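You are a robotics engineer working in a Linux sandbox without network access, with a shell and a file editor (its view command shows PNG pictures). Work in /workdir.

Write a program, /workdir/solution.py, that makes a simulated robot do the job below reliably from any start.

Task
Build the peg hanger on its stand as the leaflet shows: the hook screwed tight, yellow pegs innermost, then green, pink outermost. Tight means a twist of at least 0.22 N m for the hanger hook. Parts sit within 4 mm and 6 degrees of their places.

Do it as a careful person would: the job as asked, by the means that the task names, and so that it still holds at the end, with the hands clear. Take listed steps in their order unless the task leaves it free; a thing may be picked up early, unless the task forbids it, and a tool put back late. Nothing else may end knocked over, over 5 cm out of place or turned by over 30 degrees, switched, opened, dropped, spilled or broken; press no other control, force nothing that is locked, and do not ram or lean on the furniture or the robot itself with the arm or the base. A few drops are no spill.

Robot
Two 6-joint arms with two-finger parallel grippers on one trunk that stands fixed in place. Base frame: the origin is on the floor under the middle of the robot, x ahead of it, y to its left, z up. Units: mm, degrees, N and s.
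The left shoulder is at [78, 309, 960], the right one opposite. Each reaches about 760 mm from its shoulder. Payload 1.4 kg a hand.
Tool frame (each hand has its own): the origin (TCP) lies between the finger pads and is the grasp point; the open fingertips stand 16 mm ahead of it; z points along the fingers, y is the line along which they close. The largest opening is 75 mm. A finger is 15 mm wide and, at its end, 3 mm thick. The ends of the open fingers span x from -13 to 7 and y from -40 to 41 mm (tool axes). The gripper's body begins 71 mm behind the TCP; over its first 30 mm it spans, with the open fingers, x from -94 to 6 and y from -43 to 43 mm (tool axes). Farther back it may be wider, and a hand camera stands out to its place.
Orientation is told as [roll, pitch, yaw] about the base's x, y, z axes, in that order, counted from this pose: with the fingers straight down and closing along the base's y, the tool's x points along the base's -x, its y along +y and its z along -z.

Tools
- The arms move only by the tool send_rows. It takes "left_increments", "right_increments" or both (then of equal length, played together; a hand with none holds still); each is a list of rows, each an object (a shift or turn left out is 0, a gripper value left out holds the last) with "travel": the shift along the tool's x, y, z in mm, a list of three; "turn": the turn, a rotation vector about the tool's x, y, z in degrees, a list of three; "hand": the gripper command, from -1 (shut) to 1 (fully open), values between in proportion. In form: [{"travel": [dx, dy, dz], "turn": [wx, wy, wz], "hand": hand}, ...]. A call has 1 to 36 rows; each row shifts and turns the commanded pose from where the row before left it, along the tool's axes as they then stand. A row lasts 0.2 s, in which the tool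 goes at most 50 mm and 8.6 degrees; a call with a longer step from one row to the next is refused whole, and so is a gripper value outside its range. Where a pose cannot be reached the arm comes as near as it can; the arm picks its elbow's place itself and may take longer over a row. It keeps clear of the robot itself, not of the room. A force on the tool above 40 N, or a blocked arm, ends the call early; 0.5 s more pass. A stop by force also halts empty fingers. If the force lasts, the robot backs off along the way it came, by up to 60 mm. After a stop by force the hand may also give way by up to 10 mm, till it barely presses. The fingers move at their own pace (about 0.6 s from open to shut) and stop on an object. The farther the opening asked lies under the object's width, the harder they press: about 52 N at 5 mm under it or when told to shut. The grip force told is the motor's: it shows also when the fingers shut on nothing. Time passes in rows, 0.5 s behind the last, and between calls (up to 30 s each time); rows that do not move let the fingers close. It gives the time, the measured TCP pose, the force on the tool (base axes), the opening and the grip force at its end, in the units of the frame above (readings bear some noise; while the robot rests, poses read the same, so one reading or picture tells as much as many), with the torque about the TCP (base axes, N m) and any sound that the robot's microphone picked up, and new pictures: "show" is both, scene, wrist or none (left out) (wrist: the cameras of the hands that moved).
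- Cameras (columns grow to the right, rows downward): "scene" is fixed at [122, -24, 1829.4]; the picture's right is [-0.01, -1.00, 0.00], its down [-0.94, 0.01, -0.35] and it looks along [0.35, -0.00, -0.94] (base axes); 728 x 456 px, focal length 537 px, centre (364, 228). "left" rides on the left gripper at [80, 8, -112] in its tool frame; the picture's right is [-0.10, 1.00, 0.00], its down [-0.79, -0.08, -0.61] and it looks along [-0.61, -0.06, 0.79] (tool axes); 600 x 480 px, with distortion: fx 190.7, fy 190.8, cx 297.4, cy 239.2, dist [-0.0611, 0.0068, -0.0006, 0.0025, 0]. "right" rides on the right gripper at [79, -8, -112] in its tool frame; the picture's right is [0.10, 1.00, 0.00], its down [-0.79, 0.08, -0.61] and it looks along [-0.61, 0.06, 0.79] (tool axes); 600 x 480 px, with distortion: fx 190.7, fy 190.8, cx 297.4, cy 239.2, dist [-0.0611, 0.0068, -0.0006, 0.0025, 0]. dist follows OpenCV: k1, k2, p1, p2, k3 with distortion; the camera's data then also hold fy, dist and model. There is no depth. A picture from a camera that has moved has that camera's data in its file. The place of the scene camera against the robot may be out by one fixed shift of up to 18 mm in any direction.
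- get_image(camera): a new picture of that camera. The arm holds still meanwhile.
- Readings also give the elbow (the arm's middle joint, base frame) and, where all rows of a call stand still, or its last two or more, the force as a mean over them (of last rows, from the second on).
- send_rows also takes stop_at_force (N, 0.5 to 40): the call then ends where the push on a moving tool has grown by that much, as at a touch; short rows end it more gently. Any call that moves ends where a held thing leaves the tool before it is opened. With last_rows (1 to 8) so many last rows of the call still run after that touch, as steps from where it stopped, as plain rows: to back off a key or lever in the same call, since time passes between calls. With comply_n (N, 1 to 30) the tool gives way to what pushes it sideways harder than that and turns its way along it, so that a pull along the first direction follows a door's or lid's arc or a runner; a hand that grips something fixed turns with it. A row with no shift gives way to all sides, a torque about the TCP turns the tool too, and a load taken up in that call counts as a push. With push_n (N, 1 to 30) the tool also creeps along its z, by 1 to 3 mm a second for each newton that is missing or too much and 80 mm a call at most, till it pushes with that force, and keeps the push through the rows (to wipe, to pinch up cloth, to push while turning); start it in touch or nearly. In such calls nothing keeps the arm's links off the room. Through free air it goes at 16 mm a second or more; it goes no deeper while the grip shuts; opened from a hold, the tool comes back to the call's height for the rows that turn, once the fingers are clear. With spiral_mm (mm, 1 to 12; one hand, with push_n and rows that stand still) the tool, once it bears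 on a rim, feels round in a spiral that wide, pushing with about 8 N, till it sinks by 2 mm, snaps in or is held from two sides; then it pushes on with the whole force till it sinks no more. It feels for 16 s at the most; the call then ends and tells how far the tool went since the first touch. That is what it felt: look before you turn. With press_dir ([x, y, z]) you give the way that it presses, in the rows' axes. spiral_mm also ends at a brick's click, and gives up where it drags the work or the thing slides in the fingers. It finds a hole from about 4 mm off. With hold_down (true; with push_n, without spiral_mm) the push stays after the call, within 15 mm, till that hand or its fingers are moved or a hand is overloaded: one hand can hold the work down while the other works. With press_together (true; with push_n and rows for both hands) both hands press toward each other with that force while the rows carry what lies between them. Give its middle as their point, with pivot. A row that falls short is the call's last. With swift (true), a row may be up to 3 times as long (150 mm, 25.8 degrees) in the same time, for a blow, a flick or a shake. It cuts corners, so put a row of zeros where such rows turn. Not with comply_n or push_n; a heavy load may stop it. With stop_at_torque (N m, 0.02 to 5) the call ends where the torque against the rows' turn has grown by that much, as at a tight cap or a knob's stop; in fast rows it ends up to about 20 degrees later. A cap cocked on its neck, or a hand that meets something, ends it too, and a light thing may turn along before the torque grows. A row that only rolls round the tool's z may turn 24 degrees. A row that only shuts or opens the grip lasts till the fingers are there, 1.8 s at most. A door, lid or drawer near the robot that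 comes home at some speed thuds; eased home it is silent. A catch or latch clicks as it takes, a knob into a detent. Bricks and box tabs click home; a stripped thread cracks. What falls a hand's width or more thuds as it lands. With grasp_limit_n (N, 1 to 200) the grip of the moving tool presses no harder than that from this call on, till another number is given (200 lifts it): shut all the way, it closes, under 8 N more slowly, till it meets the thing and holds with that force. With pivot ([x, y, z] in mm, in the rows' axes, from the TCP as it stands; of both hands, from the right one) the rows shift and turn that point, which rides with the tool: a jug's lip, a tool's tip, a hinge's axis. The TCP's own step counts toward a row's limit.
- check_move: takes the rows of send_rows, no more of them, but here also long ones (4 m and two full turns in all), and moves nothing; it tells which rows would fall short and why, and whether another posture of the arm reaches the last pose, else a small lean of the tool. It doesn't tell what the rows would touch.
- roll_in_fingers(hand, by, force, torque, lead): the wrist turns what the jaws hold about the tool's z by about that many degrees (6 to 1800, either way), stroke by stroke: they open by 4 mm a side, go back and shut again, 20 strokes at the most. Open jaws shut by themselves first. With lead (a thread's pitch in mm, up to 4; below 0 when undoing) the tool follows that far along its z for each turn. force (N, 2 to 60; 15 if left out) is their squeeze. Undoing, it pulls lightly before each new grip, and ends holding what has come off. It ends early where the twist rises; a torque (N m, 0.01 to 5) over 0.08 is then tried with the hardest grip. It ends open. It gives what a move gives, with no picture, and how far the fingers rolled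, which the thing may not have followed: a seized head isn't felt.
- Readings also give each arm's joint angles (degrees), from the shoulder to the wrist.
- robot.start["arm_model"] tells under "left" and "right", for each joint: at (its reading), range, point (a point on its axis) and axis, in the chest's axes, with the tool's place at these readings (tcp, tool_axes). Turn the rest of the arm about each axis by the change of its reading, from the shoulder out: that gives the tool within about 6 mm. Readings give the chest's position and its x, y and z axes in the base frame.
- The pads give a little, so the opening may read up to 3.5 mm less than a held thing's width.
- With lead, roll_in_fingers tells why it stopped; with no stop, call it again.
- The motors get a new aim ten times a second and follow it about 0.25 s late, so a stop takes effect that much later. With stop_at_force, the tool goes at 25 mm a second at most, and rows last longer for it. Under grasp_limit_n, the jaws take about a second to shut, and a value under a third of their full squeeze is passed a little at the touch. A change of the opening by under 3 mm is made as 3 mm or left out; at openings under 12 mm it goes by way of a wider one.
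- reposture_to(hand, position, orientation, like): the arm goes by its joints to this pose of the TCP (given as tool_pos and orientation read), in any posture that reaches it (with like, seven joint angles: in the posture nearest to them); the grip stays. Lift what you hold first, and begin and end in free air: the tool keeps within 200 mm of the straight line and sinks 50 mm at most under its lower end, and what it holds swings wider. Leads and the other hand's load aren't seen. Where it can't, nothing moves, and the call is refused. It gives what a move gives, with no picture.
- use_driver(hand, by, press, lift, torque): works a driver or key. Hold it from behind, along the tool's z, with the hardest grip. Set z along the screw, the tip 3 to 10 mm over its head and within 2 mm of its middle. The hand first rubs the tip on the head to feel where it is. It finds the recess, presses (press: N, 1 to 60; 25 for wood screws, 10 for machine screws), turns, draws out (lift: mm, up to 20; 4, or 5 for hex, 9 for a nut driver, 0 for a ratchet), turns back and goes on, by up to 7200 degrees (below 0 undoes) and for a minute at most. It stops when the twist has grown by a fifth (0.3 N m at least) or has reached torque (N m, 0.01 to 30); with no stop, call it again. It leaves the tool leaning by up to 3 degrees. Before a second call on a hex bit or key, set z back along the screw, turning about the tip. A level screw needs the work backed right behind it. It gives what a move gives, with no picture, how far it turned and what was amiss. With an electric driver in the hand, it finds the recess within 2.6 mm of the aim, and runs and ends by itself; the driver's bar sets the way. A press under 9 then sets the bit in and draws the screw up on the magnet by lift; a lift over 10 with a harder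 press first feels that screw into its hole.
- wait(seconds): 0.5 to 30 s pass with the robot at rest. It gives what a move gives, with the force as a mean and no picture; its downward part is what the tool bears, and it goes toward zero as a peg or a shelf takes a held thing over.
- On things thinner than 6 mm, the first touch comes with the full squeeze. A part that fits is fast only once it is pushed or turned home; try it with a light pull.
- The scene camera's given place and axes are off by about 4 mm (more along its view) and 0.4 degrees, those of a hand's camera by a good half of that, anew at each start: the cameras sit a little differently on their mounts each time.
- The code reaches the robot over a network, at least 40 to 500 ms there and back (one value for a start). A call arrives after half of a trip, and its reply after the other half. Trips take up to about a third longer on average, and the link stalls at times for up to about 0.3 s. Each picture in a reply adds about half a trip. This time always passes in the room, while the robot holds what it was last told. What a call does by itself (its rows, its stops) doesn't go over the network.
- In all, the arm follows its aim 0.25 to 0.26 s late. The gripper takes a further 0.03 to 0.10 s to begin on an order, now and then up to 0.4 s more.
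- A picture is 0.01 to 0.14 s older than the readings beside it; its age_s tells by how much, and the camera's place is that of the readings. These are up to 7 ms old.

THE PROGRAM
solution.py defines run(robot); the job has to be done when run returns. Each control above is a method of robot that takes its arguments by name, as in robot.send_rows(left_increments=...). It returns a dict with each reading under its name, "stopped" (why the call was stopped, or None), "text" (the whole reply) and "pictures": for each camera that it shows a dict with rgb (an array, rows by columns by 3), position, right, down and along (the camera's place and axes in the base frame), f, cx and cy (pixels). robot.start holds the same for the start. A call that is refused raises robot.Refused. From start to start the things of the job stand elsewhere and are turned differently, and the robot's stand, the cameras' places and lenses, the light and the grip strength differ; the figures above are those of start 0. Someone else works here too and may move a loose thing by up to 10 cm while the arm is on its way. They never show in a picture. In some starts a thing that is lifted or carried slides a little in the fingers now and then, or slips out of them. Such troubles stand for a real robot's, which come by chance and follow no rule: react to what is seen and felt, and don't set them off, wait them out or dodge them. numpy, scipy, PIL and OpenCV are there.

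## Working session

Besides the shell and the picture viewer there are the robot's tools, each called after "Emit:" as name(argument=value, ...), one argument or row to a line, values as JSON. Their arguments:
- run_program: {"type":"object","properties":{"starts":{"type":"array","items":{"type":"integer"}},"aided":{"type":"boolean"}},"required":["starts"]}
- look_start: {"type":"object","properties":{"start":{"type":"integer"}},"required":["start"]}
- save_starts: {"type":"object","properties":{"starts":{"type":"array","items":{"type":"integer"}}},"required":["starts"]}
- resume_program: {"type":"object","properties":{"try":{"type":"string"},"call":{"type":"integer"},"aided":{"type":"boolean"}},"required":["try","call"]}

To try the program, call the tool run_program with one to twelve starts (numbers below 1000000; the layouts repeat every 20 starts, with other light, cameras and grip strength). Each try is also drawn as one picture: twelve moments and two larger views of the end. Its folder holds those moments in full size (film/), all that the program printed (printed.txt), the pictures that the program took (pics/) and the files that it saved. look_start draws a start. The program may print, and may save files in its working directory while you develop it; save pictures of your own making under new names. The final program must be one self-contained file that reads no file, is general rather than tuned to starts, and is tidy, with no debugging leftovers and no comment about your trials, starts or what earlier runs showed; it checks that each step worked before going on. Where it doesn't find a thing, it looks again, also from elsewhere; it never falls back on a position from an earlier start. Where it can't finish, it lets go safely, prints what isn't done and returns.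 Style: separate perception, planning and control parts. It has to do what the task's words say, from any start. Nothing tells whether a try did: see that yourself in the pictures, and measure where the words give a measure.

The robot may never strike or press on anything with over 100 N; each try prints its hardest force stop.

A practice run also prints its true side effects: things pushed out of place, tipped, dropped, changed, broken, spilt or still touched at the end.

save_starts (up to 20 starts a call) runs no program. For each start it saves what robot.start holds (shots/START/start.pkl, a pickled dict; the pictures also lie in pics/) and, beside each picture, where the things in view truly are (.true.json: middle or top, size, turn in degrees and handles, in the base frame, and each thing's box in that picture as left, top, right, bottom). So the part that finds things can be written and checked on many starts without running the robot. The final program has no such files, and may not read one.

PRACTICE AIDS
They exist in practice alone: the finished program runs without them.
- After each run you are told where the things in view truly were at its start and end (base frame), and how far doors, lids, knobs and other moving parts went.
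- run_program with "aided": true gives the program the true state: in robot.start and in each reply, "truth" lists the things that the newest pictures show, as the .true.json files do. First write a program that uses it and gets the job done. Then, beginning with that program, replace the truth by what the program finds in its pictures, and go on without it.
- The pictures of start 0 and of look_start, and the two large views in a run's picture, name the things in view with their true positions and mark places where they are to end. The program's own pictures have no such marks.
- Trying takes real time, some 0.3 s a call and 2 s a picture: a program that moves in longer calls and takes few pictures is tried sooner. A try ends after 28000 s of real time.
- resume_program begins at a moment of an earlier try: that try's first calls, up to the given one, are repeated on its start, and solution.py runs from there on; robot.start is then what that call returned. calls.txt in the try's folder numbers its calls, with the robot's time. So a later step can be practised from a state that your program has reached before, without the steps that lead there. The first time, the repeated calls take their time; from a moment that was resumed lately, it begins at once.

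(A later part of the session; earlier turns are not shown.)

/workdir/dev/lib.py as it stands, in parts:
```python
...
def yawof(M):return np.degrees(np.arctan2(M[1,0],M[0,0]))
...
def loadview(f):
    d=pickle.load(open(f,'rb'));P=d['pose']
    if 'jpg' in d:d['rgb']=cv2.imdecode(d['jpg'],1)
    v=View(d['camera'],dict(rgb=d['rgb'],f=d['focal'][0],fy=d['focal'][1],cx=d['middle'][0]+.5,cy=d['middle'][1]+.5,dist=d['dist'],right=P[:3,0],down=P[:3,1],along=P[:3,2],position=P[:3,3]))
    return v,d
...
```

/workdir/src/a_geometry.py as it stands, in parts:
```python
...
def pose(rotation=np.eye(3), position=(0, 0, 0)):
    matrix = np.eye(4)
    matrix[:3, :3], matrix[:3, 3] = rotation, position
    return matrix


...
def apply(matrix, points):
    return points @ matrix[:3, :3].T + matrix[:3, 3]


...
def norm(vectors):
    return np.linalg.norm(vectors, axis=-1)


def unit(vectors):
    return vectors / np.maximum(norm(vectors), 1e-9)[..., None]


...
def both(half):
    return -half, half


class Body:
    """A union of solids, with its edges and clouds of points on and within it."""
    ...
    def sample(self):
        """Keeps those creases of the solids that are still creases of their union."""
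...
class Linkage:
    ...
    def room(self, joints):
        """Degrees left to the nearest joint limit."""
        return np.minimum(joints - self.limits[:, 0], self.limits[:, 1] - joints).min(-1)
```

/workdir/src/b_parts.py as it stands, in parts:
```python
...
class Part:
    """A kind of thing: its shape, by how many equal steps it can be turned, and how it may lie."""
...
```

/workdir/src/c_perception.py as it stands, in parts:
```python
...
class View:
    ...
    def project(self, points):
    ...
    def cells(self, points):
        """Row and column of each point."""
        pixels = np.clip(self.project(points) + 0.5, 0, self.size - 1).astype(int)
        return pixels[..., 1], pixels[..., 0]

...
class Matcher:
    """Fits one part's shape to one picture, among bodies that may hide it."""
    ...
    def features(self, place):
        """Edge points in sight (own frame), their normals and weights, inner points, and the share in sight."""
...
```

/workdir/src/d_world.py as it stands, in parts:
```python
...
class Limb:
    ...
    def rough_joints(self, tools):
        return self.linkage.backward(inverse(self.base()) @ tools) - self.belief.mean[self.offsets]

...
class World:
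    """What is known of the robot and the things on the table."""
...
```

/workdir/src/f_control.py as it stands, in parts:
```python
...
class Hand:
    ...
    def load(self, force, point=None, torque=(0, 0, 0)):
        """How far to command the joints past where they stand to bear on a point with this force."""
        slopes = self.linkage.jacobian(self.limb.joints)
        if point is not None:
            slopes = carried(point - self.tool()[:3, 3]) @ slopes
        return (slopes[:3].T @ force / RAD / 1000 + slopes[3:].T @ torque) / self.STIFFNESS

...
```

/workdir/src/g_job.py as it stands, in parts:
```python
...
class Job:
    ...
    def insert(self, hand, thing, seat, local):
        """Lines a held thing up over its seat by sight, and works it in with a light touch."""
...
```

```bash
cd /workdir; cat src/g_job.py; cat dev/hooks.py dev/lib.py dev/vw.py dev/h3.py
```

```text
# ======================================================================================
# The job
# ======================================================================================

PARKED = np.array([-55.0, 5, 95, 80, 90, 0])
QUARTERS, ALL_ROUND = range(0, 360, 90), range(0, 360, 15)
# Where a hand goes to look, told for the left one: x, y, z, heading and tilt.
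FIRST_LOOKOUTS = ((370, 250, 960, 0, 35), (450, 330, 930, -50, 30), (400, 110, 910, -15, 40))
MORE_LOOKOUTS = ((560, 300, 930, -10, 40), (520, 170, 1000, -20, 15), (430, 30, 1000, -45, 10), (430, 420, 930, 25, 30))


class GiveUp(Exception):
    """The job cannot be finished."""


def peg_seat(base, x, y, z):
    return Seat(base, [at(x, y, z + PEG_HEAD, yaw) for yaw in ALL_ROUND], PEG_LENGTH - PEG_HEAD, -PEG_LENGTH * Z)


class Job:
    def __init__(self, robot):
        self.robot, self.world = robot, World(robot.start)
        self.planner = Planner(self.world)
        self.hands = {side: Hand(robot, self.world, side) for side in self.world.limbs}
        new = self.world.new
        self.leaflet, self.rack, self.stand = new(LEAFLET, "white"), new(RACK, "wood"), new(STAND, "wood", loose=False)
        self.hub, self.hook, self.rails = new(HUB, "white"), new(HOOK, "white"), new(RAILS, "wood")
        self.arms = [new(ARM, "blue") for _ in range(4)]
        self.pegs = [new(PEG, colour) for colour in PEG_COLOURS for _ in range(4)]
        self.holes = [peg_seat(self.rack, x, y, RACK_TOP) for x, y in RACK_HOLES]
        self.tenon = Seat(self.stand, [at(z=POST_TOP, yaw=yaw) for yaw in QUARTERS], TENON_TOP - POST_TOP, np.zeros(3))
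        self.sockets = [Seat(self.hub, [at(yaw=yaw) @ at(SOCKET - TONGUE, 0, HUB_TOP + ARM_THICK)],
                             -TONGUE_END - ARM_THICK, np.array([TONGUE, 0, TONGUE_END])) for yaw in QUARTERS]
        self.stud = Seat(self.hub, [at(z=STUD_TOP - 1, yaw=yaw) for yaw in ALL_ROUND], 1, np.zeros(3))
        self.rings = {colour: [peg_seat(arm, x, 0, 0) for arm in self.arms] for colour, x in zip(PEG_COLOURS, RINGS)}

    # ---- The leaflet's steps

    def build(self):
        self.persist(self.survey)
        DUMP("survey")
        self.mount([self.hub], [self.tenon])
        DUMP("hub")
        self.mount(self.arms, self.sockets)
        DUMP("arms")
        for colour in PEG_COLOURS:
            self.mount([peg for peg in self.pegs if peg.colour == colour], self.rings[colour], self.holes)
            DUMP(colour)

    def persist(self, step, *arguments):
        """Does a step, and after a setback gets clear and does it anew."""
        for attempt in range(6):
            try:
                if attempt:
                    self.recover()
                return step(*arguments)
            except (Setback, self.robot.Refused) as setback:
                print("Setback:", setback)
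                LOG("SETBACK", setback)
        raise GiveUp

    def mount(self, things, seats, spare=()):
        """Fills the seats, first those that the others would bar the way to."""
        world = self.world
        supply = np.mean([world.pose(thing)[:3, 3] for thing in things if thing.place is not None], axis=0)
        spots = {seat: apply(world.pose(seat.base), seat.poses[0][:3, 3]) for seat in seats}
        order = sorted(seats, key=lambda seat: -spots[seat][0] - 0.3 * norm(spots[seat] - supply))
        for index, seat in enumerate(order):
            free = [thing for thing in things if thing.seat not in order[:index]]
            self.persist(self.fill, seat, free, [*order[index + 1:], *spare] if spare else [])

    def fill(self, seat, things, stopovers):
        """Brings one of the things to the seat, by way of other places where no single grasp will do."""
        world = self.world
        for _ in range(5):
            if world.occupant(seat):
                return
            carry = None
            if not any(thing.holder for thing in things):
                self.find(things)
                carry = self.plan([thing for thing in things if thing.place is not None], seat, stopovers)
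                self.pick(carry)
            thing = next(thing for thing in things if thing.holder)
            if not carry or not self.still_possible(carry):
                carry = self.plan([thing], seat, stopovers, Grasp(inverse(world.grip(thing)), thing.holder.opening + 1, 1.3))
            self.place(carry)
        raise Setback("the part does not get to its place")

    def plan(self, things, seat, stopovers, grip=None):
        carry = self.planner.plan(things, seat, [other for other in stopovers if not self.world.occupant(other)], grip)
        if carry is None:
            raise Setback(f"no way to bring the {things[0]} to its place")
        LOG("PLAN", carry.thing, carry.limb.side, carry.score, carry.grasp.width, self.world.pose(carry.thing)[:3, 3], carry.goal.pose[:3, 3], carry.goal.seat is seat, (carry.goal.pose @ carry.grasp.tool)[:3, 2])
        return carry

    def still_possible(self, carry):
        """Whether the thing sits in the fingers about as planned."""
        grip = self.world.grip(carry.thing)
        slip = between(carry.grasp.tool, inverse(grip))
        LOG("grip", slip)
        return norm(slip[:3]) < 4 and norm(slip[3:]) < 5 and np.isfinite(
            ease(carry.limb, (carry.goal.pose @ inverse(grip))[None], carry.goal.depth)[0])

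    def recover(self):
        """Lets go of nothing that is held, but gets both hands into free air."""
        for hand in self.hands.values():
            hand.anchor()
            held = self.world.held_by(hand.limb)
            if held and hand.limb.opening < 3:
                held.place = held.holder = held = None
            if hand.refuge is not None:
                if not held:
                    hand.fingers(min(FULL_OPENING, max(hand.limb.opening + 10, 30)))
                hand.withdraw()

    # ---- Looking

    def search(self, view, fallen=False):
        """Hunts a picture for all things whose place is unknown."""
        world = self.world
        for thing in (self.leaflet, self.rack, self.stand):
            world.discover(view, [thing], thing.part.rests)
        for things, rest in (([self.hub], at()), ([self.hook], at()), (self.arms, ON_RAILS)):
            world.discover(view, things, [rest])
            if fallen:
                world.discover(view, things, things[0].part.rests)
        if self.rack.place is not None:
            world.read_holes(view, self.holes, self.pegs)
        for colour in PEG_COLOURS if fallen else ():
            world.discover(view, [peg for peg in self.pegs if peg.colour == colour], PEG.rests)

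    def overview(self):
        for hand in self.hands.values():
            self.park(hand)
        return self.world.view("scene", self.robot.get_image(camera="scene")["pictures"]["scene"])

    def tour(self, lookouts):
        """Hand pictures from these places, in which all that is known is measured."""
        world = self.world
        for side, sign in (("right", -1), ("left", 1)):
            hand = self.hands[side]
            for x, y, z, heading, tilt in lookouts:
                self.go(hand, lookout(hand.limb, (x, sign * y, z), sign * heading, tilt), FULL_OPENING)
                view = hand.view()
                for thing in sorted(world.known(), key=lambda thing: (thing is not self.stand, thing.part is PEG)):
                    if norm(world.pose(thing)[:3, 3] - view.told[:3, 3]) < 480 or thing is self.stand:
                        world.measure(view, thing)
                yield view
                SHOW(view, world.known())

    def survey(self):
        world = self.world
        for hand in self.hands.values():
            hand.anchor()
            hand.sweep([PARKED])
        self.search(self.overview())
        for view in self.tour(FIRST_LOOKOUTS):
            self.search(view)
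        self.find([self.stand, self.rack, self.hub, self.hook, *self.arms, *self.pegs])
        arms = [arm for arm in self.arms if arm.place is not None]
        middle = np.mean([world.pose(arm)[:3, 3] for arm in arms], axis=0)
        world.put(self.rails, pose(world.pose(arms[0])[:3, :3], (*middle[:2], TABLE)), RESTING, world.locate(arms[0]))

    def find(self, things):
        """Looks for those things whose place is unknown, from above and then with each hand."""
        if all(thing.place is not None for thing in things):
            return
        LOG("FIND", [str(thing) for thing in things if thing.place is None])
        for view in itertools.chain([self.overview()], self.tour(MORE_LOOKOUTS), self.tour(FIRST_LOOKOUTS)):
            self.search(view, fallen=True)
            SHOW(view, self.world.known())
            if all(thing.place is not None for thing in things):
                return
        raise Setback(f"the {next(thing for thing in things if thing.place is None)} is nowhere to be seen")

    def look(self, hand, *things):
        """Takes a hand's picture and measures the stand, these things and the held one."""
        view, held = hand.view(), self.world.held_by(hand.limb)
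        things = dict.fromkeys(thing for thing in (self.stand, *things, held) if thing and thing.place is not None)
        seen = {thing: self.world.measure(view, thing) for thing in things}
        SHOW(view, things)
        return seen

    def nearby(self, thing, count=2):
        place = self.world.pose(thing)[:3, 3]
        others = [other for other in self.world.known(thing, self.leaflet, self.rails) if not other.holder]
        return sorted(others, key=lambda other: norm(self.world.pose(other)[:3, 3] - place))[:count]

    def hanger(self):
        """The parts that are on the stand, the hub first."""
        return [thing for thing in (self.hub, *self.arms, self.hook, *self.pegs) if thing.seat and thing.seat not in self.holes]

    # ---- Moving

    def go(self, hand, tool, opening=None):
        for other in self.hands.values():
            if other is not hand:
                self.park(other)
        self.travel(hand, hand.limb.joints_for(tool), opening)

    def travel(self, hand, joints, opening=None):
        waypoints = self.planner.route(hand.limb, joints, opening)
        if waypoints is None:
            raise Setback("no clear way")
        hand.sweep(waypoints, opening)

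    def park(self, hand):
        if np.abs(hand.target - PARKED).max() > 3:
            self.travel(hand, PARKED)

    def pick(self, carry):
        world, hand, thing, grasp = self.world, self.hands[carry.limb.side], carry.thing, carry.grasp
        planned, seat = world.pose(thing) @ grasp.tool, thing.seat
        away = way_out(seat.depth if seat else 0, planned)
        self.go(hand, shifted(planned, unit(away) * (30 if thing.part in (PEG, ARM) else 50)), grasp.opening)
        hand.refuge = hand.target
        for attempt in range(4):
            if not self.look(hand, *self.nearby(thing), thing)[thing] and not attempt:
                thing.place = thing.seat = None
                raise Setback(f"the {thing} is not where it was")
            goal = world.pose(thing) @ grasp.tool
            moved, miss = between(planned, goal), between(hand.tool(), goal)
            LOG("pick", miss, moved)
            if norm(moved[:3]) > 8 or norm(moved[3:]) > 8:
                raise Setback(f"the {thing} has moved")
            if norm(miss[:2]) < 2 and abs(miss[2]) < 1.6:
                break
            hand.settle(goal, 1.6, 1.3)
        hand.fingers(0)
        LOG("shut", hand.limb.opening, grasp.width)
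        if not -4 < hand.limb.opening - grasp.width < 2.5:
            raise Setback(f"the fingers missed the {thing}")
        place, jacobian = world.locate(thing)
        world.put(thing, place, spread(1.2, 2), (place, jacobian), hand.limb)
        hand.refuge = hand.limb.joints_for(shifted(hand.tool(), away))
        hand.withdraw()
        self.check_grip(hand, thing)

    def check_grip(self, hand, thing, *others):
        seen = self.look(hand, *others)[thing]
        if hand.limb.opening < 3 or seen is False:
            raise Setback(f"the {thing} is not in the fingers as it should be")

    def place(self, carry):
        world, hand, thing, seat = self.world, self.hands[carry.limb.side], carry.thing, carry.goal.seat
        if seat:
            local = min(seat.poses, key=lambda local: norm(between(world.pose(seat.base) @ local, carry.goal.pose)))
            self.insert(hand, thing, seat, local)
        else:
            self.set_down(hand, thing, carry.goal.pose)
        hand.relax()
        hand.fingers(carry.grasp.opening)
        place, jacobian = world.locate(thing)
        world.put(thing, place, spread(1.2, 2), (place, jacobian))
        hand.refuge = hand.limb.joints_for(shifted(hand.tool(), unit(way_out(carry.goal.depth, hand.tool())) * (
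            30 if thing.part in (PEG, ARM) else 50)))
        hand.withdraw()
        thing.seat = seat
        if thing in self.hanger():
            world.jostle(self.hanger(), (0.3, 0.3, 0.2, 1.5, 1.5, 1))
        if self.look(hand, seat and seat.base, thing)[thing] is False:
            thing.place = thing.seat = None
            raise Setback(f"the {thing} did not stay where it was put")
        if seat:
            LOG("PLACED", thing, between(world.pose(seat.base) @ local, world.pose(thing)), apply(world.pose(thing), seat.tip) - apply(world.pose(seat.base) @ local, seat.tip), lean(world.pose(thing)))
        else:
            LOG("LAID", thing, between(carry.goal.pose, world.pose(thing)))

    def set_down(self, hand, thing, goal):
        tool = goal @ inverse(self.world.grip(thing))
        self.go(hand, shifted(tool, 0.7 * way_out(0, tool)))
        hand.refuge = hand.target
        self.check_grip(hand, thing)
        hand.glide(shifted(goal, -2 * Z) @ inverse(self.world.grip(thing)), 4, 1)

    def insert(self, hand, thing, seat, local):
        """Lines a held thing up over its seat by sight, and works it in with a light touch."""
        world = self.world

        def lined_up(rise, aside=np.zeros(3)):
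            return world.pose(seat.base) @ pose(position=rise * Z + aside) @ local

        def tool_for(*offset):
            return lined_up(*offset) @ inverse(world.grip(thing))

        def tip_miss():
            return apply(inverse(lined_up(0)) @ world.pose(thing), seat.tip) - seat.tip

        def sink(rise, stride):
            """Goes down until the tip is no higher than this, circling where it is held up."""
            stalls = 0
            while tip_miss()[2] > rise + 2 and stalls < 9:
                before = tip_miss()[2]
                aside = rot(137 * stalls * Z) @ X * 0.8 * np.sqrt(stalls)
                hand.glide(tool_for(max(rise, before - stride), aside), stride / 6, 1.5 + stalls / 3, 5)
                LOG("sink", stalls, tip_miss(), hand.reply[hand.side + "_ft_force"])
                stalls += tip_miss()[2] > before - 2
            return tip_miss()[2] <= rise + 2

        slack = 2.0 if thing.part is PEG else 1.0
        self.go(hand, tool_for(seat.depth + 14))
        hand.refuge = hand.target
        self.check_grip(hand, thing, seat.base)
        for _ in range(4):
            hand.settle(tool_for(seat.depth + 4), slack, 2.5, apply(lined_up(seat.depth + 4), seat.tip))
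            self.check_grip(hand, thing, seat.base)
            LOG("hover", tip_miss(), between(lined_up(0), world.pose(thing))[3:])
            if norm(tip_miss()[:2]) < slack:
                break
        if not (sink(max(0, seat.depth - 6), 10) and sink(12, 34) and sink(0, 14)):
            raise Setback(f"the {thing} does not go in")


def SHOW(*arguments):
    pass


def DUMP(*arguments):
    pass
"""development logging"""
import lib,time,pickle,traceback
from lib import *
T0=time.time();F=open('log.txt','w');J=None;N=[0];buf=[];CALLS=[0,0.]
def log(*a):
    if buf:print('   see',' | '.join(buf),file=F);buf.clear()
    if a:print(f'[{CALLS[1]:.0f}]',*[f'{x:.2f}' if isinstance(x,(float,np.floating)) else x for x in a],file=F,flush=True)
def trace(view,thing,fit,place,expected):
    if fit:d=between(place,fit.pose);s=d+fit.pull;buf.append(f'{thing.part.name} {fit.quality:.2f}/{fit.seen:.1f} {norm(d[:3]):.1f} X{s@np.linalg.solve(expected+fit.covariance,s):.0f}')
    else:buf.append(thing.part.name+' -')
def show(view,things):
    W=J.world;N[0]+=1;buf.insert(0,f'#{N[0]}');log()
    things=[t for t in things if t.place is not None];view.pose=W.camera(view)[0]
    pickle.dump(dict(camera=view.camera,jpg=cv2.imencode('.png',view.image.astype(np.uint8))[1],pose=view.pose,told=view.told,focal=view.focal,middle=view.middle,dist=view.distortion,things=[(t.part.name,t.colour,W.pose(t),bool(t.holder),t in things) for t in W.known()],tools={k:(l.tool()[0],l.opening) for k,l in W.limbs.items()}),open(f'v{N[0]:03d}.pkl','wb'))
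KNOWN=("time","left_","right_","chest","left joints allow","right joints allow")
def note(hand,reply):
    CALLS[1]=reply['time']
    extra=[l for l in reply['text'].splitlines() if not l.startswith(KNOWN)]
    if extra and not all(l.startswith(('Done','Moved','done')) for l in extra):
        if extra!=note.last:log('TEXT',hand.side,extra)
        note.last=extra
note.last=None
def seats():return [J.tenon,J.stud]+J.holes+J.sockets+sum(J.rings.values(),[])
def dump(name):
    W=J.world;S=seats()
    pickle.dump(dict(mean=W.belief.mean,cov=W.belief.covariance,things=[(t.place,t.holder and t.holder.side,t.seat and S.index(t.seat)) for t in W.things],hands={k:(h.aim,h.target,h.trim,h.limb.joints,h.limb.opening,h.refuge) for k,h in J.hands.items()}),open(name+'.pkl','wb'));log('DUMP',name,'call',J.robot.calls,'real',round(time.time()-T0),'cpu',round(time.process_time()))
lib.LOG=log;lib.TRACE=trace;lib.SHOW=show;lib.NOTE=note;lib.DUMP=dump
class Counted:
    def __init__(s,robot,start):s.robot,s.start,s.calls,s.Refused=robot,start,0,robot.Refused
    def __getattr__(s,k):
        s.calls+=1;return getattr(s.robot,k)
def job(robot):
    global J
    pickle.dump(dict(robot.start),open('start.pkl','wb'))
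    J=Job(Counted(robot,robot.start));return J
def restore(robot,path,start):
    global J
    J=Job(Counted(robot,pickle.load(open(start,'rb'))));W=J.world;d=pickle.load(open(path,'rb'));S=seats()
    W.belief.mean,W.belief.covariance=d['mean'],d['cov']
    for t,(p,h,s) in zip(W.things,d['things']):t.place,t.holder,t.seat=p,h and W.limbs[h],None if s is None else S[s]
    for k,h in J.hands.items():h.aim,h.target,h.trim,h.limb.joints,h.limb.opening,h.refuge=d['hands'][k];h.reply=robot.start
    return J
"""loads the source pieces into one namespace"""
import glob,sys,pickle,time
for _f in sorted(glob.glob('/workdir/src/[a-z]_*.py')):
    exec(compile(open(_f).read(),_f,'exec'),globals())
np.set_printoptions(suppress=True,linewidth=200,precision=2)
def overlay(view,items,sc=2,crop=None,screens=()):
    im=cv2.resize(view.image.astype(np.uint8),None,fx=sc,fy=sc,interpolation=cv2.INTER_CUBIC)
    for it in items:
        part,M=it[:2];col=it[2] if len(it)>2 else (255,0,0)
        pts=Matcher(view,part,'blue',[s for s in screens if not(s[0] is part.body and np.allclose(s[1],M,atol=12))]).features(M)[0]
        for p in view.project(apply(M,pts)):cv2.circle(im,tuple(np.round(((p+.5)*sc-.5)*16).astype(int)),11,col,-1,cv2.LINE_AA,4)
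    if view.camera!='scene':im=im[::-1,::-1]
    if crop:im=im[crop[1]*sc:crop[3]*sc,crop[0]*sc:crop[2]*sc]
    return np.ascontiguousarray(im)
def tile(ims,cols,out):
    from PIL import Image
    h=max(i.shape[0] for i in ims);w=max(i.shape[1] for i in ims);W=np.zeros((h*((len(ims)+cols-1)//cols),w*cols,3),np.uint8)
    for i,m in enumerate(ims):W[i//cols*h:i//cols*h+m.shape[0],i%cols*w:i%cols*w+m.shape[1]]=m
    Image.fromarray(W).save(out)
def yawof(M):return np.degrees(np.arctan2(M[1,0],M[0,0]))
PARTS={p.name:p for p in(STAND,HUB,ARM,HOOK,PEG,RACK,RAILS,LEAFLET)}
def loadview(f):
    d=pickle.load(open(f,'rb'));P=d['pose']
    if 'jpg' in d:d['rgb']=cv2.imdecode(d['jpg'],1)
    v=View(d['camera'],dict(rgb=d['rgb'],f=d['focal'][0],fy=d['focal'][1],cx=d['middle'][0]+.5,cy=d['middle'][1]+.5,dist=d['dist'],right=P[:3,0],down=P[:3,1],along=P[:3,2],position=P[:3,3]))
    return v,d
def screens_of(d,skip):
    s=[(PARTS[n].body,M,-.15) for i,(n,c,M,h,u) in enumerate(d['things']) if i!=skip]
    for k,(t,o) in d['tools'].items():s+=[(b,m,1.5 if k==d['camera'] else 6) for b,m in hand_at(t,o)[:3 if k==d['camera'] else 4]]
    return s
"""usage: vw.py cols scale crop dir n n n...  (n: overlay, nr: raw), crop in 1x upright pixels"""
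import sys;sys.path.insert(0,'/workdir/dev')
from lib import *
cols,sc=int(sys.argv[1]),float(sys.argv[2]);c=[int(x) for x in sys.argv[3].split(',')];ims=[];D=sys.argv[4]
for n in sys.argv[5:]:
    if '.' in n:im=cv2.imread(f'{D}/{n}')[...,::-1];im=cv2.resize(im,None,fx=sc,fy=sc,interpolation=cv2.INTER_CUBIC)
    else:
        v,d=loadview(f"{D}/v{int(n.rstrip('r')):03d}.pkl");im=cv2.resize(d['rgb'],None,fx=sc,fy=sc,interpolation=cv2.INTER_CUBIC)
        for i,(name,col,M,h,u) in enumerate(d['things']):
            if u and n[-1]!='r':
                for p in v.project(apply(M,Matcher(v,PARTS[name],col,screens_of(d,i)).features(M)[0])):cv2.circle(im,tuple(np.round(((p+.5)*sc-.5)*16).astype(int)),10,(255,0,0),-1,cv2.LINE_AA,4)
        if v.camera!='scene':im=im[::-1,::-1]
    im=np.ascontiguousarray(im[int(c[1]*sc):int(c[3]*sc),int(c[0]*sc):int(c[2]*sc)]);cv2.putText(im,n,(3,14),0,.5,(255,0,0),1);ims.append(im)
tile(ims,cols,'/workdir/v/a.png')
"""dry run of the planner on the saved layouts"""
import sys;sys.path.insert(0,'/workdir/dev')
from lib import *
import json
print({p.name:(len(g),sum(x.plain for x in g)) for p,g in GRASPS.items()})
def d(M,c):
    t=M@c.grasp.tool;return f'az{np.degrees(np.arctan2(t[0,1]*-1,t[1,1])):.0f}/{np.degrees(np.arccos(-t[2,2])):.0f}'
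def mount(W,P,things,seat,stops=()):
    out=[]
    for leg in range(5):
        t=time.time();c=P.plan(things,seat,[s for s in stops if s is not seat and not W.occupant(s)])
        if c is None:out.append(f'NONE {time.time()-t:.0f}s');break
        out.append(f"{c.limb.side[0]} {c.score:.1f} w{c.grasp.width:.0f} {d(W.pose(c.thing),c)}>{d(c.goal.pose,c)}"+('' if c.goal.seat is seat else f'@{c.goal.pose[0,3]:.0f},{c.goal.pose[1,3]:.0f},{yawof(c.goal.pose):.0f}')+f' {time.time()-t:.0f}s')
        W.put(c.thing,c.goal.pose,np.zeros(6));c.thing.seat=c.goal.seat
        if c.goal.seat is seat:things.remove(c.thing);break
    return ' | '.join(out)
pegs='p' in sys.argv
for n in map(int,[a for a in sys.argv[1:] if a!='p']):
    st=pickle.load(open(f'/workdir/shots/{n}/start.pkl','rb'));W=World(st);tr=json.load(open(f'/workdir/shots/{n}/pics/000_scene.true.json'))['things']
    def add(p,c,M):t=W.new(p,c);W.put(t,M,np.zeros(6));return t
    stand=add(STAND,'wood',at(535,0,740,45));hub=[add(HUB,'white',at(*t['centre'][:2],740,t['yaw'])) for t in tr if 'hub' in t['name']] or [add(HUB,'white',at(600,180,740))]
    arms=[add(ARM,'blue',at(*t['centre'][:2],776,t['yaw'])) for t in tr if 'arm' in t['name']];A=list(arms);H=hub[0]
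    rack=add(RACK,'wood',at(510,-300,740))
    if len(arms)==4:M=W.pose(arms[0]).copy();M[:3,3]=np.mean([W.pose(a)[:3,3] for a in arms],0);M[2,3]=740;add(RAILS,'wood',M)
    P=Planner(W)
    print(n,'hub',W.pose(H)[:2,3].round(),mount(W,P,hub,Seat(stand,[at(z=POST_TOP,yaw=a) for a in range(0,360,90)],13,0)))
    W.put(H,at(535,0,740+POST_TOP,45),np.zeros(6))
    print('  arms yaw',round(yawof(W.pose(arms[0]))),len(arms))
    for y in (270,0,180,90)[:len(arms)]:print('   ',y+45,mount(W,P,arms,Seat(H,[at(yaw=y)@at(SOCKET-TONGUE,0,HUB_TOP+ARM_THICK)],20,0)))
    if pegs:
        add(HOOK,'white',at(535,0,740+POST_TOP+36.9,20))
        def ps(b,x,y,z):return Seat(b,[at(x,y,z+PEG_HEAD,a) for a in range(0,360,15)],79,0)
        rs=[ps(rack,x,y,RACK_TOP) for x,y in RACK_HOLES];PG=[]
        for i,s in enumerate(RANDOM.permutation(rs)):t=add(PEG,PEG_COLOURS[i%3],W.pose(rack)@s.poses[0]);t.seat=s;PG.append(t)
        for c,x in zip(PEG_COLOURS,RINGS):
            rings=sorted([ps(a,x,0,0) for a in A],key=lambda s:-W.pose(s.base)[0,3]-.3*W.pose(s.base)[1,3]);pp=[t for t in PG if t.colour==c]
            for s in rings:print('   ',c,(W.pose(s.base)@s.poses[0])[:2,3].round(),mount(W,P,pp,s,rings+rs))
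```

```bash
cd /workdir; python dev/vw.py 3 1.5 100,60,500,400 runs/014_start20 7r 8r 9r 7 8 9; cat shots/0/pics/000_scene.true.json | head -c 1500
```

```text
{"time_s": 0.0, "things": [{"name": "hanger hub", "centre": [551.0, 158.0, 765.0], "size": [52.0, 52.0, 51.0], "yaw": -94.0, "tilt": 0, "foot_top_z": [740.0, 791.0], "box": [266, 209, 294, 238]}, {"name": "hanger arm", "centre": [414.0, 295.0, 761.0], "size": [150.0, 30.0, 30.0], "yaw": -74.0, "tilt": 0, "foot_top_z": [746.0, 776.0], "box": [171, 268, 245, 298]}, {"name": "hanger arm", "centre": [462.0, 308.0, 761.0], "size": [150.0, 30.0, 30.0], "yaw": -74.0, "tilt": 0, "foot_top_z": [746.0, 776.0], "box": [167, 246, 241, 276]}, {"name": "hanger arm", "centre": [510.0, 322.0, 761.0], "size": [150.0, 30.0, 30.0], "yaw": -74.0, "tilt": 0, "foot_top_z": [746.0, 776.0], "box": [164, 224, 236, 254]}, {"name": "hanger arm", "centre": [558.0, 336.0, 761.0], "size": [150.0, 30.0, 30.0], "yaw": -74.0, "tilt": 0, "foot_top_z": [746.0, 776.0], "box": [160, 204, 231, 233]}, {"name": "hanging peg", "centre": [510.0, -369.0, 797.0], "size": [24.0, 24.0, 92.0], "yaw": -90.0, "tilt": 0, "foot_top_z": [751.0, 843.0], "box": [529, 220, 542, 233]}, {"name": "hanging peg", "centre": [460.0, -231.0, 797.0], "size": [24.0, 24.0, 92.0], "yaw": -90.0, "tilt": 0, "foot_top_z": [751.0, 843.0], "box": [460, 244, 475, 265]}, {"name": "hanging peg", "centre": [460.0, -369.0, 797.0], "size": [24.0, 24.0, 92.0], "yaw": -90.0, "tilt": 0, "foot_top_z": [751.0, 843.0], "box": [532, 243, 545, 256]}, {"name": "hanging peg", "centre": [560.0, -369.0, 797.0], "size": [24.0, 24.0, 92.0], "yaw": -90.0, "tilt": 0, 
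```

View /workdir/v/a.png

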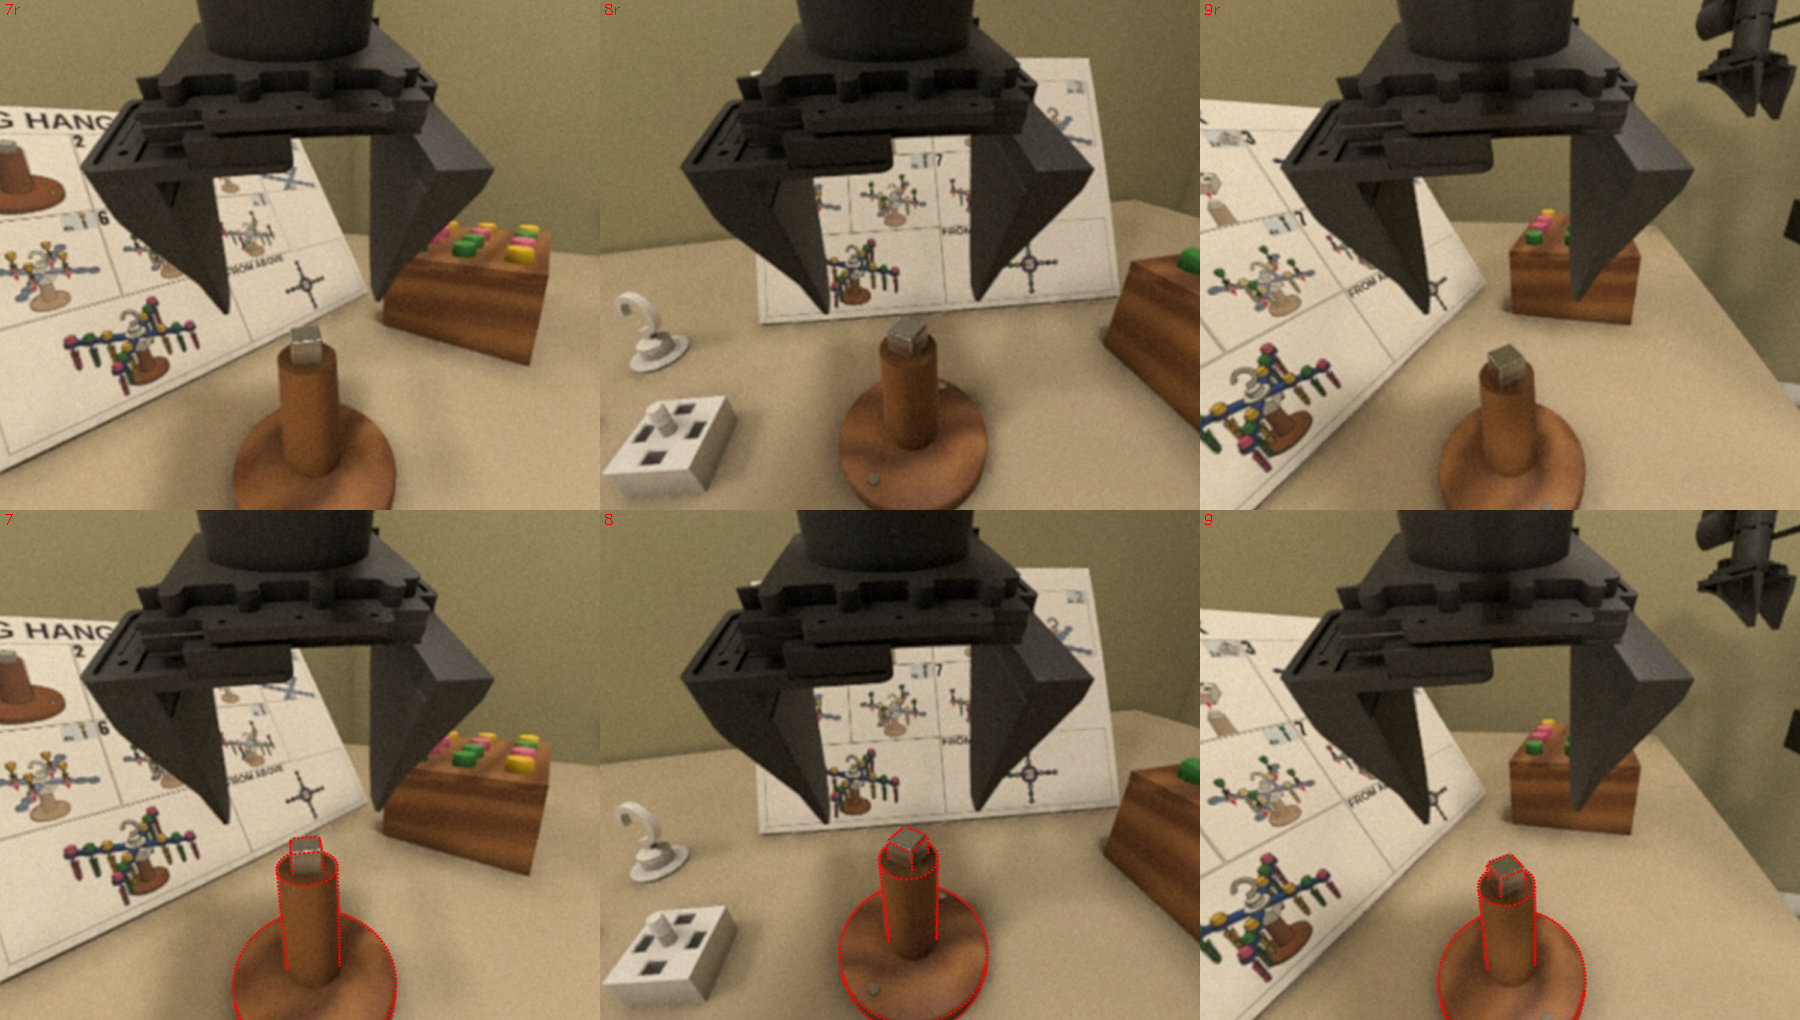

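View /workdir/start0/pics/000_scene.png

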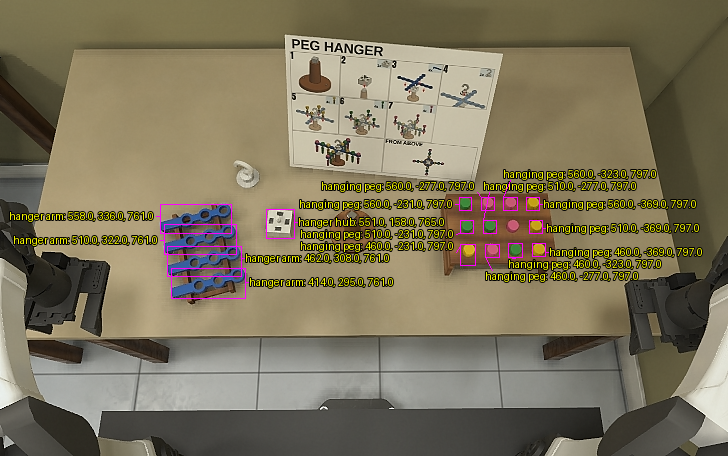

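```bash
cd /workdir; cat > dev/t13.py <<'EOF'
import sys;sys.path.insert(0,'/workdir/dev')
from lib import *
TEN=Body([box(both(7.85), both(7.85), (POST_TOP, TENON_TOP))],1.5).sample()
for D in ('014_start20','014_start23'):
  for n in (7,8,9):
    v,d=loadview(f'runs/{D}/v{n:03d}.pkl')
    M=[t[2] for t in d['things'] if t[0]=='stand'][0]
    m=Matcher(v,Part('t',TEN,4),'wood',[])
    out=[];out2=[]
    for yaw in range(0,90,5):
        P=pose(rot(yaw*Z),M[:3,3]);P=M@at(yaw=yaw-yawof(M))
        pts,nor,w,core,seen=m.features(P)
        px=v.project(apply(P,pts))
        g=norm(cv2.remap(v.smooth,(px+.7*nor)[None].astype(np.float32),None,cv2.INTER_LINEAR)-cv2.remap(v.smooth,(px-.7*nor)[None].astype(np.float32),None,cv2.INTER_LINEAR))[0]
        out.append(np.average(np.sqrt(g),weights=w))
        direction = np.round(np.arctan2(nor[:, 1], nor[:, 0]) * 8 / np.pi).astype(int) % 8
        out2.append(np.average(np.minimum(v.edge_distance[(direction,*v.cells(apply(P,pts)))],3),weights=w))
    print(D,n,round(yawof(M)),np.array(out),5*np.argmax(out));print('      ',np.array(out2),5*np.argmin(out2))
EOF
python dev/t13.py
```

```text
014_start20 7 44 [3.3  3.29 3.27 3.35 3.38 3.61 4.05 4.53 4.79 4.64 4.26 3.89 3.68 3.51 3.46 3.47 3.48 3.38] 40
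       [2.22 2.3  2.27 2.26 1.93 1.8  1.45 1.13 0.94 1.21 1.29 1.54 1.89 2.09 2.12 2.12 2.14 2.18] 40
014_start20 8 44 [2.36 2.4  2.43 2.48 2.6  2.75 2.9  3.18 3.21 3.39 3.21 2.88 2.81 2.65 2.45 2.36 2.27 2.25] 45
       [2.41 2.44 2.38 2.22 2.07 2.   1.81 1.53 1.17 1.06 1.1  1.26 1.63 1.69 1.99 2.27 2.19 2.29] 45
014_start20 9 44 [3.41 3.4  3.28 3.31 3.32 3.45 3.79 4.19 4.49 4.46 4.21 4.07 3.79 3.67 3.59 3.55 3.52 3.46] 40
       [2.14 2.17 2.19 2.21 2.19 2.06 1.73 1.53 1.14 1.13 1.2  1.54 1.78 1.98 2.02 2.23 2.28 2.3 ] 45
014_start23 7 46 [3.97 3.87 3.92 3.94 3.99 4.24 4.7  5.28 5.71 5.9  5.6  4.96 4.39 4.07 3.99 4.02 3.91 3.95] 45
       [2.08 2.18 2.28 2.03 1.94 1.69 1.42 1.11 0.97 0.89 1.09 1.36 1.61 1.92 1.95 2.12 2.06 2.04] 45
014_start23 8 46 [3.26 3.51 3.77 3.97 4.   4.05 4.25 4.5  4.77 4.54 4.7  4.3  4.05 3.74 3.5  3.35 3.33 3.19] 40
       [2.2  2.1  1.94 1.69 1.65 1.51 1.41 1.08 1.05 1.09 1.11 1.51 1.65 1.79 2.11 2.13 2.11 2.27] 40
014_start23 9 46 [3.5  3.47 3.42 3.38 3.51 3.59 3.7  4.07 4.38 4.36 4.15 3.93 3.73 3.68 3.63 3.62 3.6  3.57] 40
       [2.03 2.01 2.1  2.09 1.86 1.73 1.63 1.3  1.17 1.17 1.25 1.51 1.68 1.95 2.   1.99 1.97 2.07] 45
```

```bash
cd /workdir; ls runs/; ls runs/015_start23; grep -v see runs/015_start23/log.txt | tail -22; grep -c . runs/012_start37/log.txt; grep -E "settle|pick|PLAN|SETB" runs/012_start20/log.txt | head -30
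```

```text
002_start9
003_start0
004_start0
005_start20
006_start20
007_start20
008_start20
009_start20
010_start21
010_start22
011_start21
012_start20
012_start24
012_start37
013_start20
013_start23
014_start20
014_start23
015_start23
D.pkl
calls.txt
film
film.png
log.txt
pics
printed.txt
solution.py
start.pkl
[68] still -1 [-2.68 -2.05 -9.78 -0.11  1.    0.08] [ 0.16  0.57  0.97 -0.77 -0.41  0.48]
[70] still 1 [-3.05  8.43  3.82  1.08  0.37  0.42] [-0.33 -1.35  1.26  1.04  0.65 -0.29]
[72] still -1 [-0.38 -4.85 -5.88 -0.54  0.44 -0.18] [ 0.26  0.81 -0.14 -0.58 -0.57  0.39]
[73] hold [-0.38 -4.75 -5.88 -0.54  0.44 -0.18] [ 0.25  0.79 -0.11 -0.59 -0.58  0.38]
[74] hold [-0.38 -4.75 -5.88 -0.54  0.44 -0.18] [ 0.25  0.79 -0.11 -0.59 -0.58  0.38]
[75] hold [-0.38 -4.65 -5.88 -0.54  0.44 -0.18] [ 0.24  0.77 -0.08 -0.61 -0.58  0.37]
[76] tiny [-1.31 -2.94 -6.71 -0.43  0.64 -0.11] [ 0.13  0.51  0.51 -0.7  -0.6   0.33]
[76] tiny [-1.24 -3.33 -6.35 -0.53  0.63 -0.15] [ 0.13  0.52  0.42 -0.68 -0.69  0.34]
[77] tiny [-2.56 -2.72 -6.88 -0.56  0.69 -0.08] [ 0.13  0.06  1.38 -1.13 -0.71  0.42]
[78] tiny [-2.69 -0.41 -8.22 -0.17  1.05 -0.06] [-0.03  0.34  1.02 -0.54 -0.63  0.21]
[79] tiny [-2.41 -0.2  -8.35 -0.2   0.98  0.05] [-0.06  0.27  1.21 -0.74 -0.58  0.28]
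[80] tiny [-2.43 -0.99 -8.49 -0.3   0.97  0.01] [-0.01  0.31  1.18 -0.81 -0.65  0.34]
[80] tiny [-2.35 -1.48 -8.33 -0.4   0.96 -0.12] [-0.    0.35  1.1  -0.81 -0.77  0.26]
[81] tiny [-2.87 -1.57 -7.56 -0.43  0.88 -0.11] [ 0.04  0.09  1.4  -0.95 -0.75  0.3 ]
[84] tr [-1.51  3.31 -2.08  0.06  0.38  0.27] [-0.25 -0.64  1.53 -0.55 -0.12  0.09]
[87] tr [-1.91  3.61 -1.28  0.25  0.33  0.17] [-0.21 -0.71  1.45 -0.32  0.02 -0.05]
[89] tr [-1.41  2.41 -0.88 -0.1   0.11  0.22] [-0.17 -0.88  1.8  -0.89 -0.1   0.11]
[92] tr [-3.51  1.71  0.82  0.11  0.19 -0.03] [ 0.03 -1.1   1.76 -0.43 -0.01  0.  ]
[94] tr [-3.01  2.61 -0.28  0.12  0.32  0.02] [-0.09 -0.96  1.71 -0.41 -0.1  -0.04]
[97] tr [-3.71  2.71 -1.18  0.25  0.33  0.27] [-0.01 -1.12  2.18 -0.67  0.16  0.21]
[100] tr [-2.11  3.11  1.62  0.04  0.12  0.07] [-0.18 -1.06  1.53 -0.34 -0.08 -0.08]
[102] tr [-0.81  4.61 -3.08  0.31  0.27  0.32] [-0.32 -0.62  1.69 -0.68  0.11 -0.07]
185
[53] PLAN white hub left -1.30 52 [546.04 156.32 739.95] [529.37  -0.81 825.31] True [ 0.4  -0.13 -0.91]
[59] pick [  0.12 -12.52 -48.61  -0.6   -0.3    0.01] [-0.79  0.13  0.02 -0.12  0.13  0.09]
[64]   settle [0.58 0.05 1.31] [ 0.05 -0.12 -0.09  0.08  0.21 -0.01] [ 0.02 -0.04 -0.03  0.03  0.07 -0.  ]
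[66]   settle [-0.31 -0.45  0.31] [ 0.05 -0.05  0.02  0.07 -0.03 -0.1 ] [ 0.04 -0.06 -0.02  0.05  0.06 -0.04]
[66] pick [-0.14 -1.9   0.09 -0.2   0.34 -0.23] [-0.37 -0.12 -0.01 -0.17  0.18  0.07]
[81]   settle [ 1.84 -1.96  2.91] [ 0.02 -0.17 -0.16 -0.33 -0.1   0.13] [ 0.04 -0.12 -0.08 -0.06  0.03  0.01]
[84]   settle [0.88 0.06 0.94] [-0.09  0.03 -0.23  0.07 -0.08  0.09] [ 0.01 -0.11 -0.16 -0.04 -0.    0.04]
[87]   settle [ 0.66 -0.91  1.79] [-0.01 -0.01 -0.33  0.11 -0.17 -0.02] [ 0.01 -0.11 -0.28  0.   -0.06  0.03]
[90]   settle [ 1.11 -1.04  2.8 ] [ 0.05  0.08 -0.71  0.36  0.08  0.03] [ 0.03 -0.08 -0.53  0.13 -0.04  0.04]
[92]   settle [ 0.37 -1.26  1.79] [ 0.08  0.02 -0.4   0.18  0.01  0.15] [ 0.05 -0.07 -0.67  0.19 -0.03  0.09]
[95]   settle [ 0.45  0.56 -0.72] [-0.08 -0.23  0.64 -0.57 -0.03 -0.03] [ 0.02 -0.16 -0.44 -0.01 -0.04  0.08]
[121] SETBACK the white hub does not go in
[125] PLAN white hub left -2.40 52.70 [527.83  -1.59 848.88] [529.52  -1.51 825.3 ] True [ 0.41 -0.14 -0.9 ]
[131]   settle [0.65 0.04 1.89] [-0.07 -0.18 -0.03 -0.01 -0.08 -0.  ] [ 0.   -0.22 -0.45 -0.01 -0.07  0.08]
[156] SETBACK the white hub does not go in
[160] PLAN white hub left -2.40 52.70 [530.45  -1.73 853.96] [529.59  -1.56 825.3 ] True [ 0.41 -0.14 -0.9 ]
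[166]   settle [1.52 0.1  2.31] [-0.02 -0.07 -0.3   0.06  0.17 -0.18] [-0.   -0.25 -0.56  0.01 -0.01  0.02]
[169]   settle [-1.02 -0.37 -3.45] [ 0.08  0.19  0.36 -0.31 -0.04 -0.02] [ 0.02 -0.18 -0.43 -0.1  -0.03  0.01]
[171]   settle [0.43 0.27 0.39] [-0.04 -0.19  0.32 -0.28  0.04  0.09] [ 0.01 -0.25 -0.32 -0.2  -0.01  0.04]
[174]   settle [-0.71  1.4   2.2 ] [-0.11 -0.48  0.39  0.12 -0.08 -0.03] [-0.03 -0.41 -0.18 -0.15 -0.04  0.03]
[177]   settle [-0.99  0.57 -4.22] [ 0.08  0.32  0.25 -0.15  0.22 -0.  ] [-0.   -0.3  -0.09 -0.21  0.04  0.03]
[180]   settle [ 1.07 -0.49  0.72] [ 0.01  0.21 -0.52  0.17  0.07 -0.04] [ 0.   -0.23 -0.28 -0.15  0.07  0.02]
[183]   settle [-0.36 -0.39 -0.92] [ 0.01 -0.14  0.48 -0.4  -0.1   0.09] [ 0.01 -0.28 -0.11 -0.28  0.03  0.05]
[209] SETBACK the white hub does not go in
[212] PLAN white hub left -2.40 52.70 [529.57  -1.24 851.67] [529.66  -1.59 825.31] True [ 0.41 -0.14 -0.9 ]
[218]   settle [ 0.26 -0.13  1.18] [-0.06  0.03 -0.31  0.24 -0.18 -0.03] [-0.01 -0.27 -0.22 -0.2  -0.03  0.04]
[244] SETBACK the white hub does not go in
[248] PLAN white hub left -2.40 52.70 [529.29  -0.64 848.43] [529.67  -1.59 825.31] True [ 0.41 -0.14 -0.9 ]
[254]   settle [1.34 0.74 1.2 ] [-0.08  0.04 -0.32  0.13  0.15 -0.09] [-0.04 -0.25 -0.33 -0.15  0.02  0.01]
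[256]   settle [ 0.13 -0.11  0.1 ] [ 0.03 -0.22  0.43 -0.38  0.05 -0.08] [-0.03 -0.33 -0.18 -0.29  0.04 -0.02]
```

```bash
cd /workdir; cat > dev/t14.py <<'EOF'
import sys;sys.path.insert(0,'/workdir/dev')
from lib import *
st=pickle.load(open('/workdir/shots/0/start.pkl','rb'));W=World(st)
print(W.limbs['left'].linkage.limits.T)
for side,L in W.limbs.items():
  for z in (878,895,910,925,940):
    for tilt in (0,5,10):
      out=[]
      for yaw in range(-180,180,5):
        T=pose(rot(tilt*np.cross(unit(np.array([535,0,0.])-L.linkage.base*(1,1,0)),Z))@(at(yaw=yaw)@pose(rot(180*Y)))[:3,:3],(535,0,z))
        out.append(L.linkage.room(L.rough_joints(T)))
      out=np.array(out);y=np.arange(-180,180,5)
      print(side,z,tilt,'>3:',y[out>3][[0,-1]] if (out>3).any() else None,(out>3).sum()*5,'>0:',(out>0).sum()*5,round(out.max(),1))
L=W.limbs['left']
for yaw in range(-180,180,20):print(yaw,L.rough_joints(at(535,0,910,yaw)@pose(rot(180*Y))))
EOF
python dev/t14.py
```

```text
[[-148.  -88.   15.  -88.    2. -118.]
 [ 173.  118.  175.   88.  178.  118.]]
left 878 0 >3: None 0 >0: 0 -14.7
left 878 5 >3: None 0 >0: 0 -3.8
left 878 10 >3: [-150   85] 40 >0: 40 12.2
left 895 0 >3: None 0 >0: 0 -17.7
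left 895 5 >3: None 0 >0: 0 -6.0
left 895 10 >3: [-150   85] 20 >0: 20 8.7
left 910 0 >3: None 0 >0: 0 -21.3
left 910 5 >3: None 0 >0: 0 -9.8
left 910 10 >3: [-150   85] 10 >0: 10 4.5
left 925 0 >3: None 0 >0: 0 -24.5
left 925 5 >3: None 0 >0: 0 -12.6
left 925 10 >3: None 0 >0: 0 -1.6
left 940 0 >3: None 0 >0: 0 -27.8
left 940 5 >3: None 0 >0: 0 -16.0
left 940 10 >3: None 0 >0: 0 -5.3
right 878 0 >3: None 0 >0: 0 -14.7
right 878 5 >3: None 0 >0: 0 -3.9
right 878 10 >3: [-85 150] 40 >0: 40 12.1
right 895 0 >3: None 0 >0: 0 -17.7
right 895 5 >3: None 0 >0: 0 -6.0
right 895 10 >3: [-85 150] 20 >0: 20 8.7
right 910 0 >3: None 0 >0: 0 -21.4
right 910 5 >3: None 0 >0: 0 -9.8
right 910 10 >3: [-85 150] 10 >0: 10 4.6
right 925 0 >3: None 0 >0: 0 -24.5
right 925 5 >3: None 0 >0: 0 -12.6
right 925 10 >3: None 0 >0: 0 -1.7
right 940 0 >3: None 0 >0: 0 -27.8
right 940 5 >3: None 0 >0: 0 -16.0
right 940 10 >3: None 0 >0: 0 -5.3
-180 [  34.83   69.36    3.1   107.55   90.   -145.17]
-160 [  35.99   69.76   -1.68  111.93   90.   -124.01]
-140 [  36.64   70.25   -7.98  117.73   90.   -103.36]
-120 [ 36.73  70.76 -15.04 124.28  90.   -83.27]
-100 [ 36.29  71.23 -22.   130.77  90.   -63.71]
-80 [ 35.42  71.61 -28.03 136.43  90.   -44.58]
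-60 [ 34.22  71.87 -32.4  140.54  90.   -25.78]
-40 [ 32.83  71.99 -34.58 142.59  90.    -7.17]
-20 [ 31.38  71.98 -34.3  142.32  90.    11.38]
0 [ 30.02  71.82 -31.59 139.77  90.    30.02]
20 [ 28.88  71.53 -26.79 135.26  90.    48.88]
40 [ 28.1   71.13 -20.48 129.35  90.    68.1 ]
60 [ 27.78  70.65 -13.41 122.77  90.    87.78]
80 [ 27.99  70.13  -6.46 116.32  90.   107.99]
100 [ 28.77  69.65  -0.44 110.79  90.   128.77]
120 [ 30.02  69.29   3.91 106.81  90.   150.02]
140 [ 31.61  69.1    6.07 104.83  90.   171.61]
160 [  33.3    69.12    5.79  105.09   90.   -166.7 ]
```

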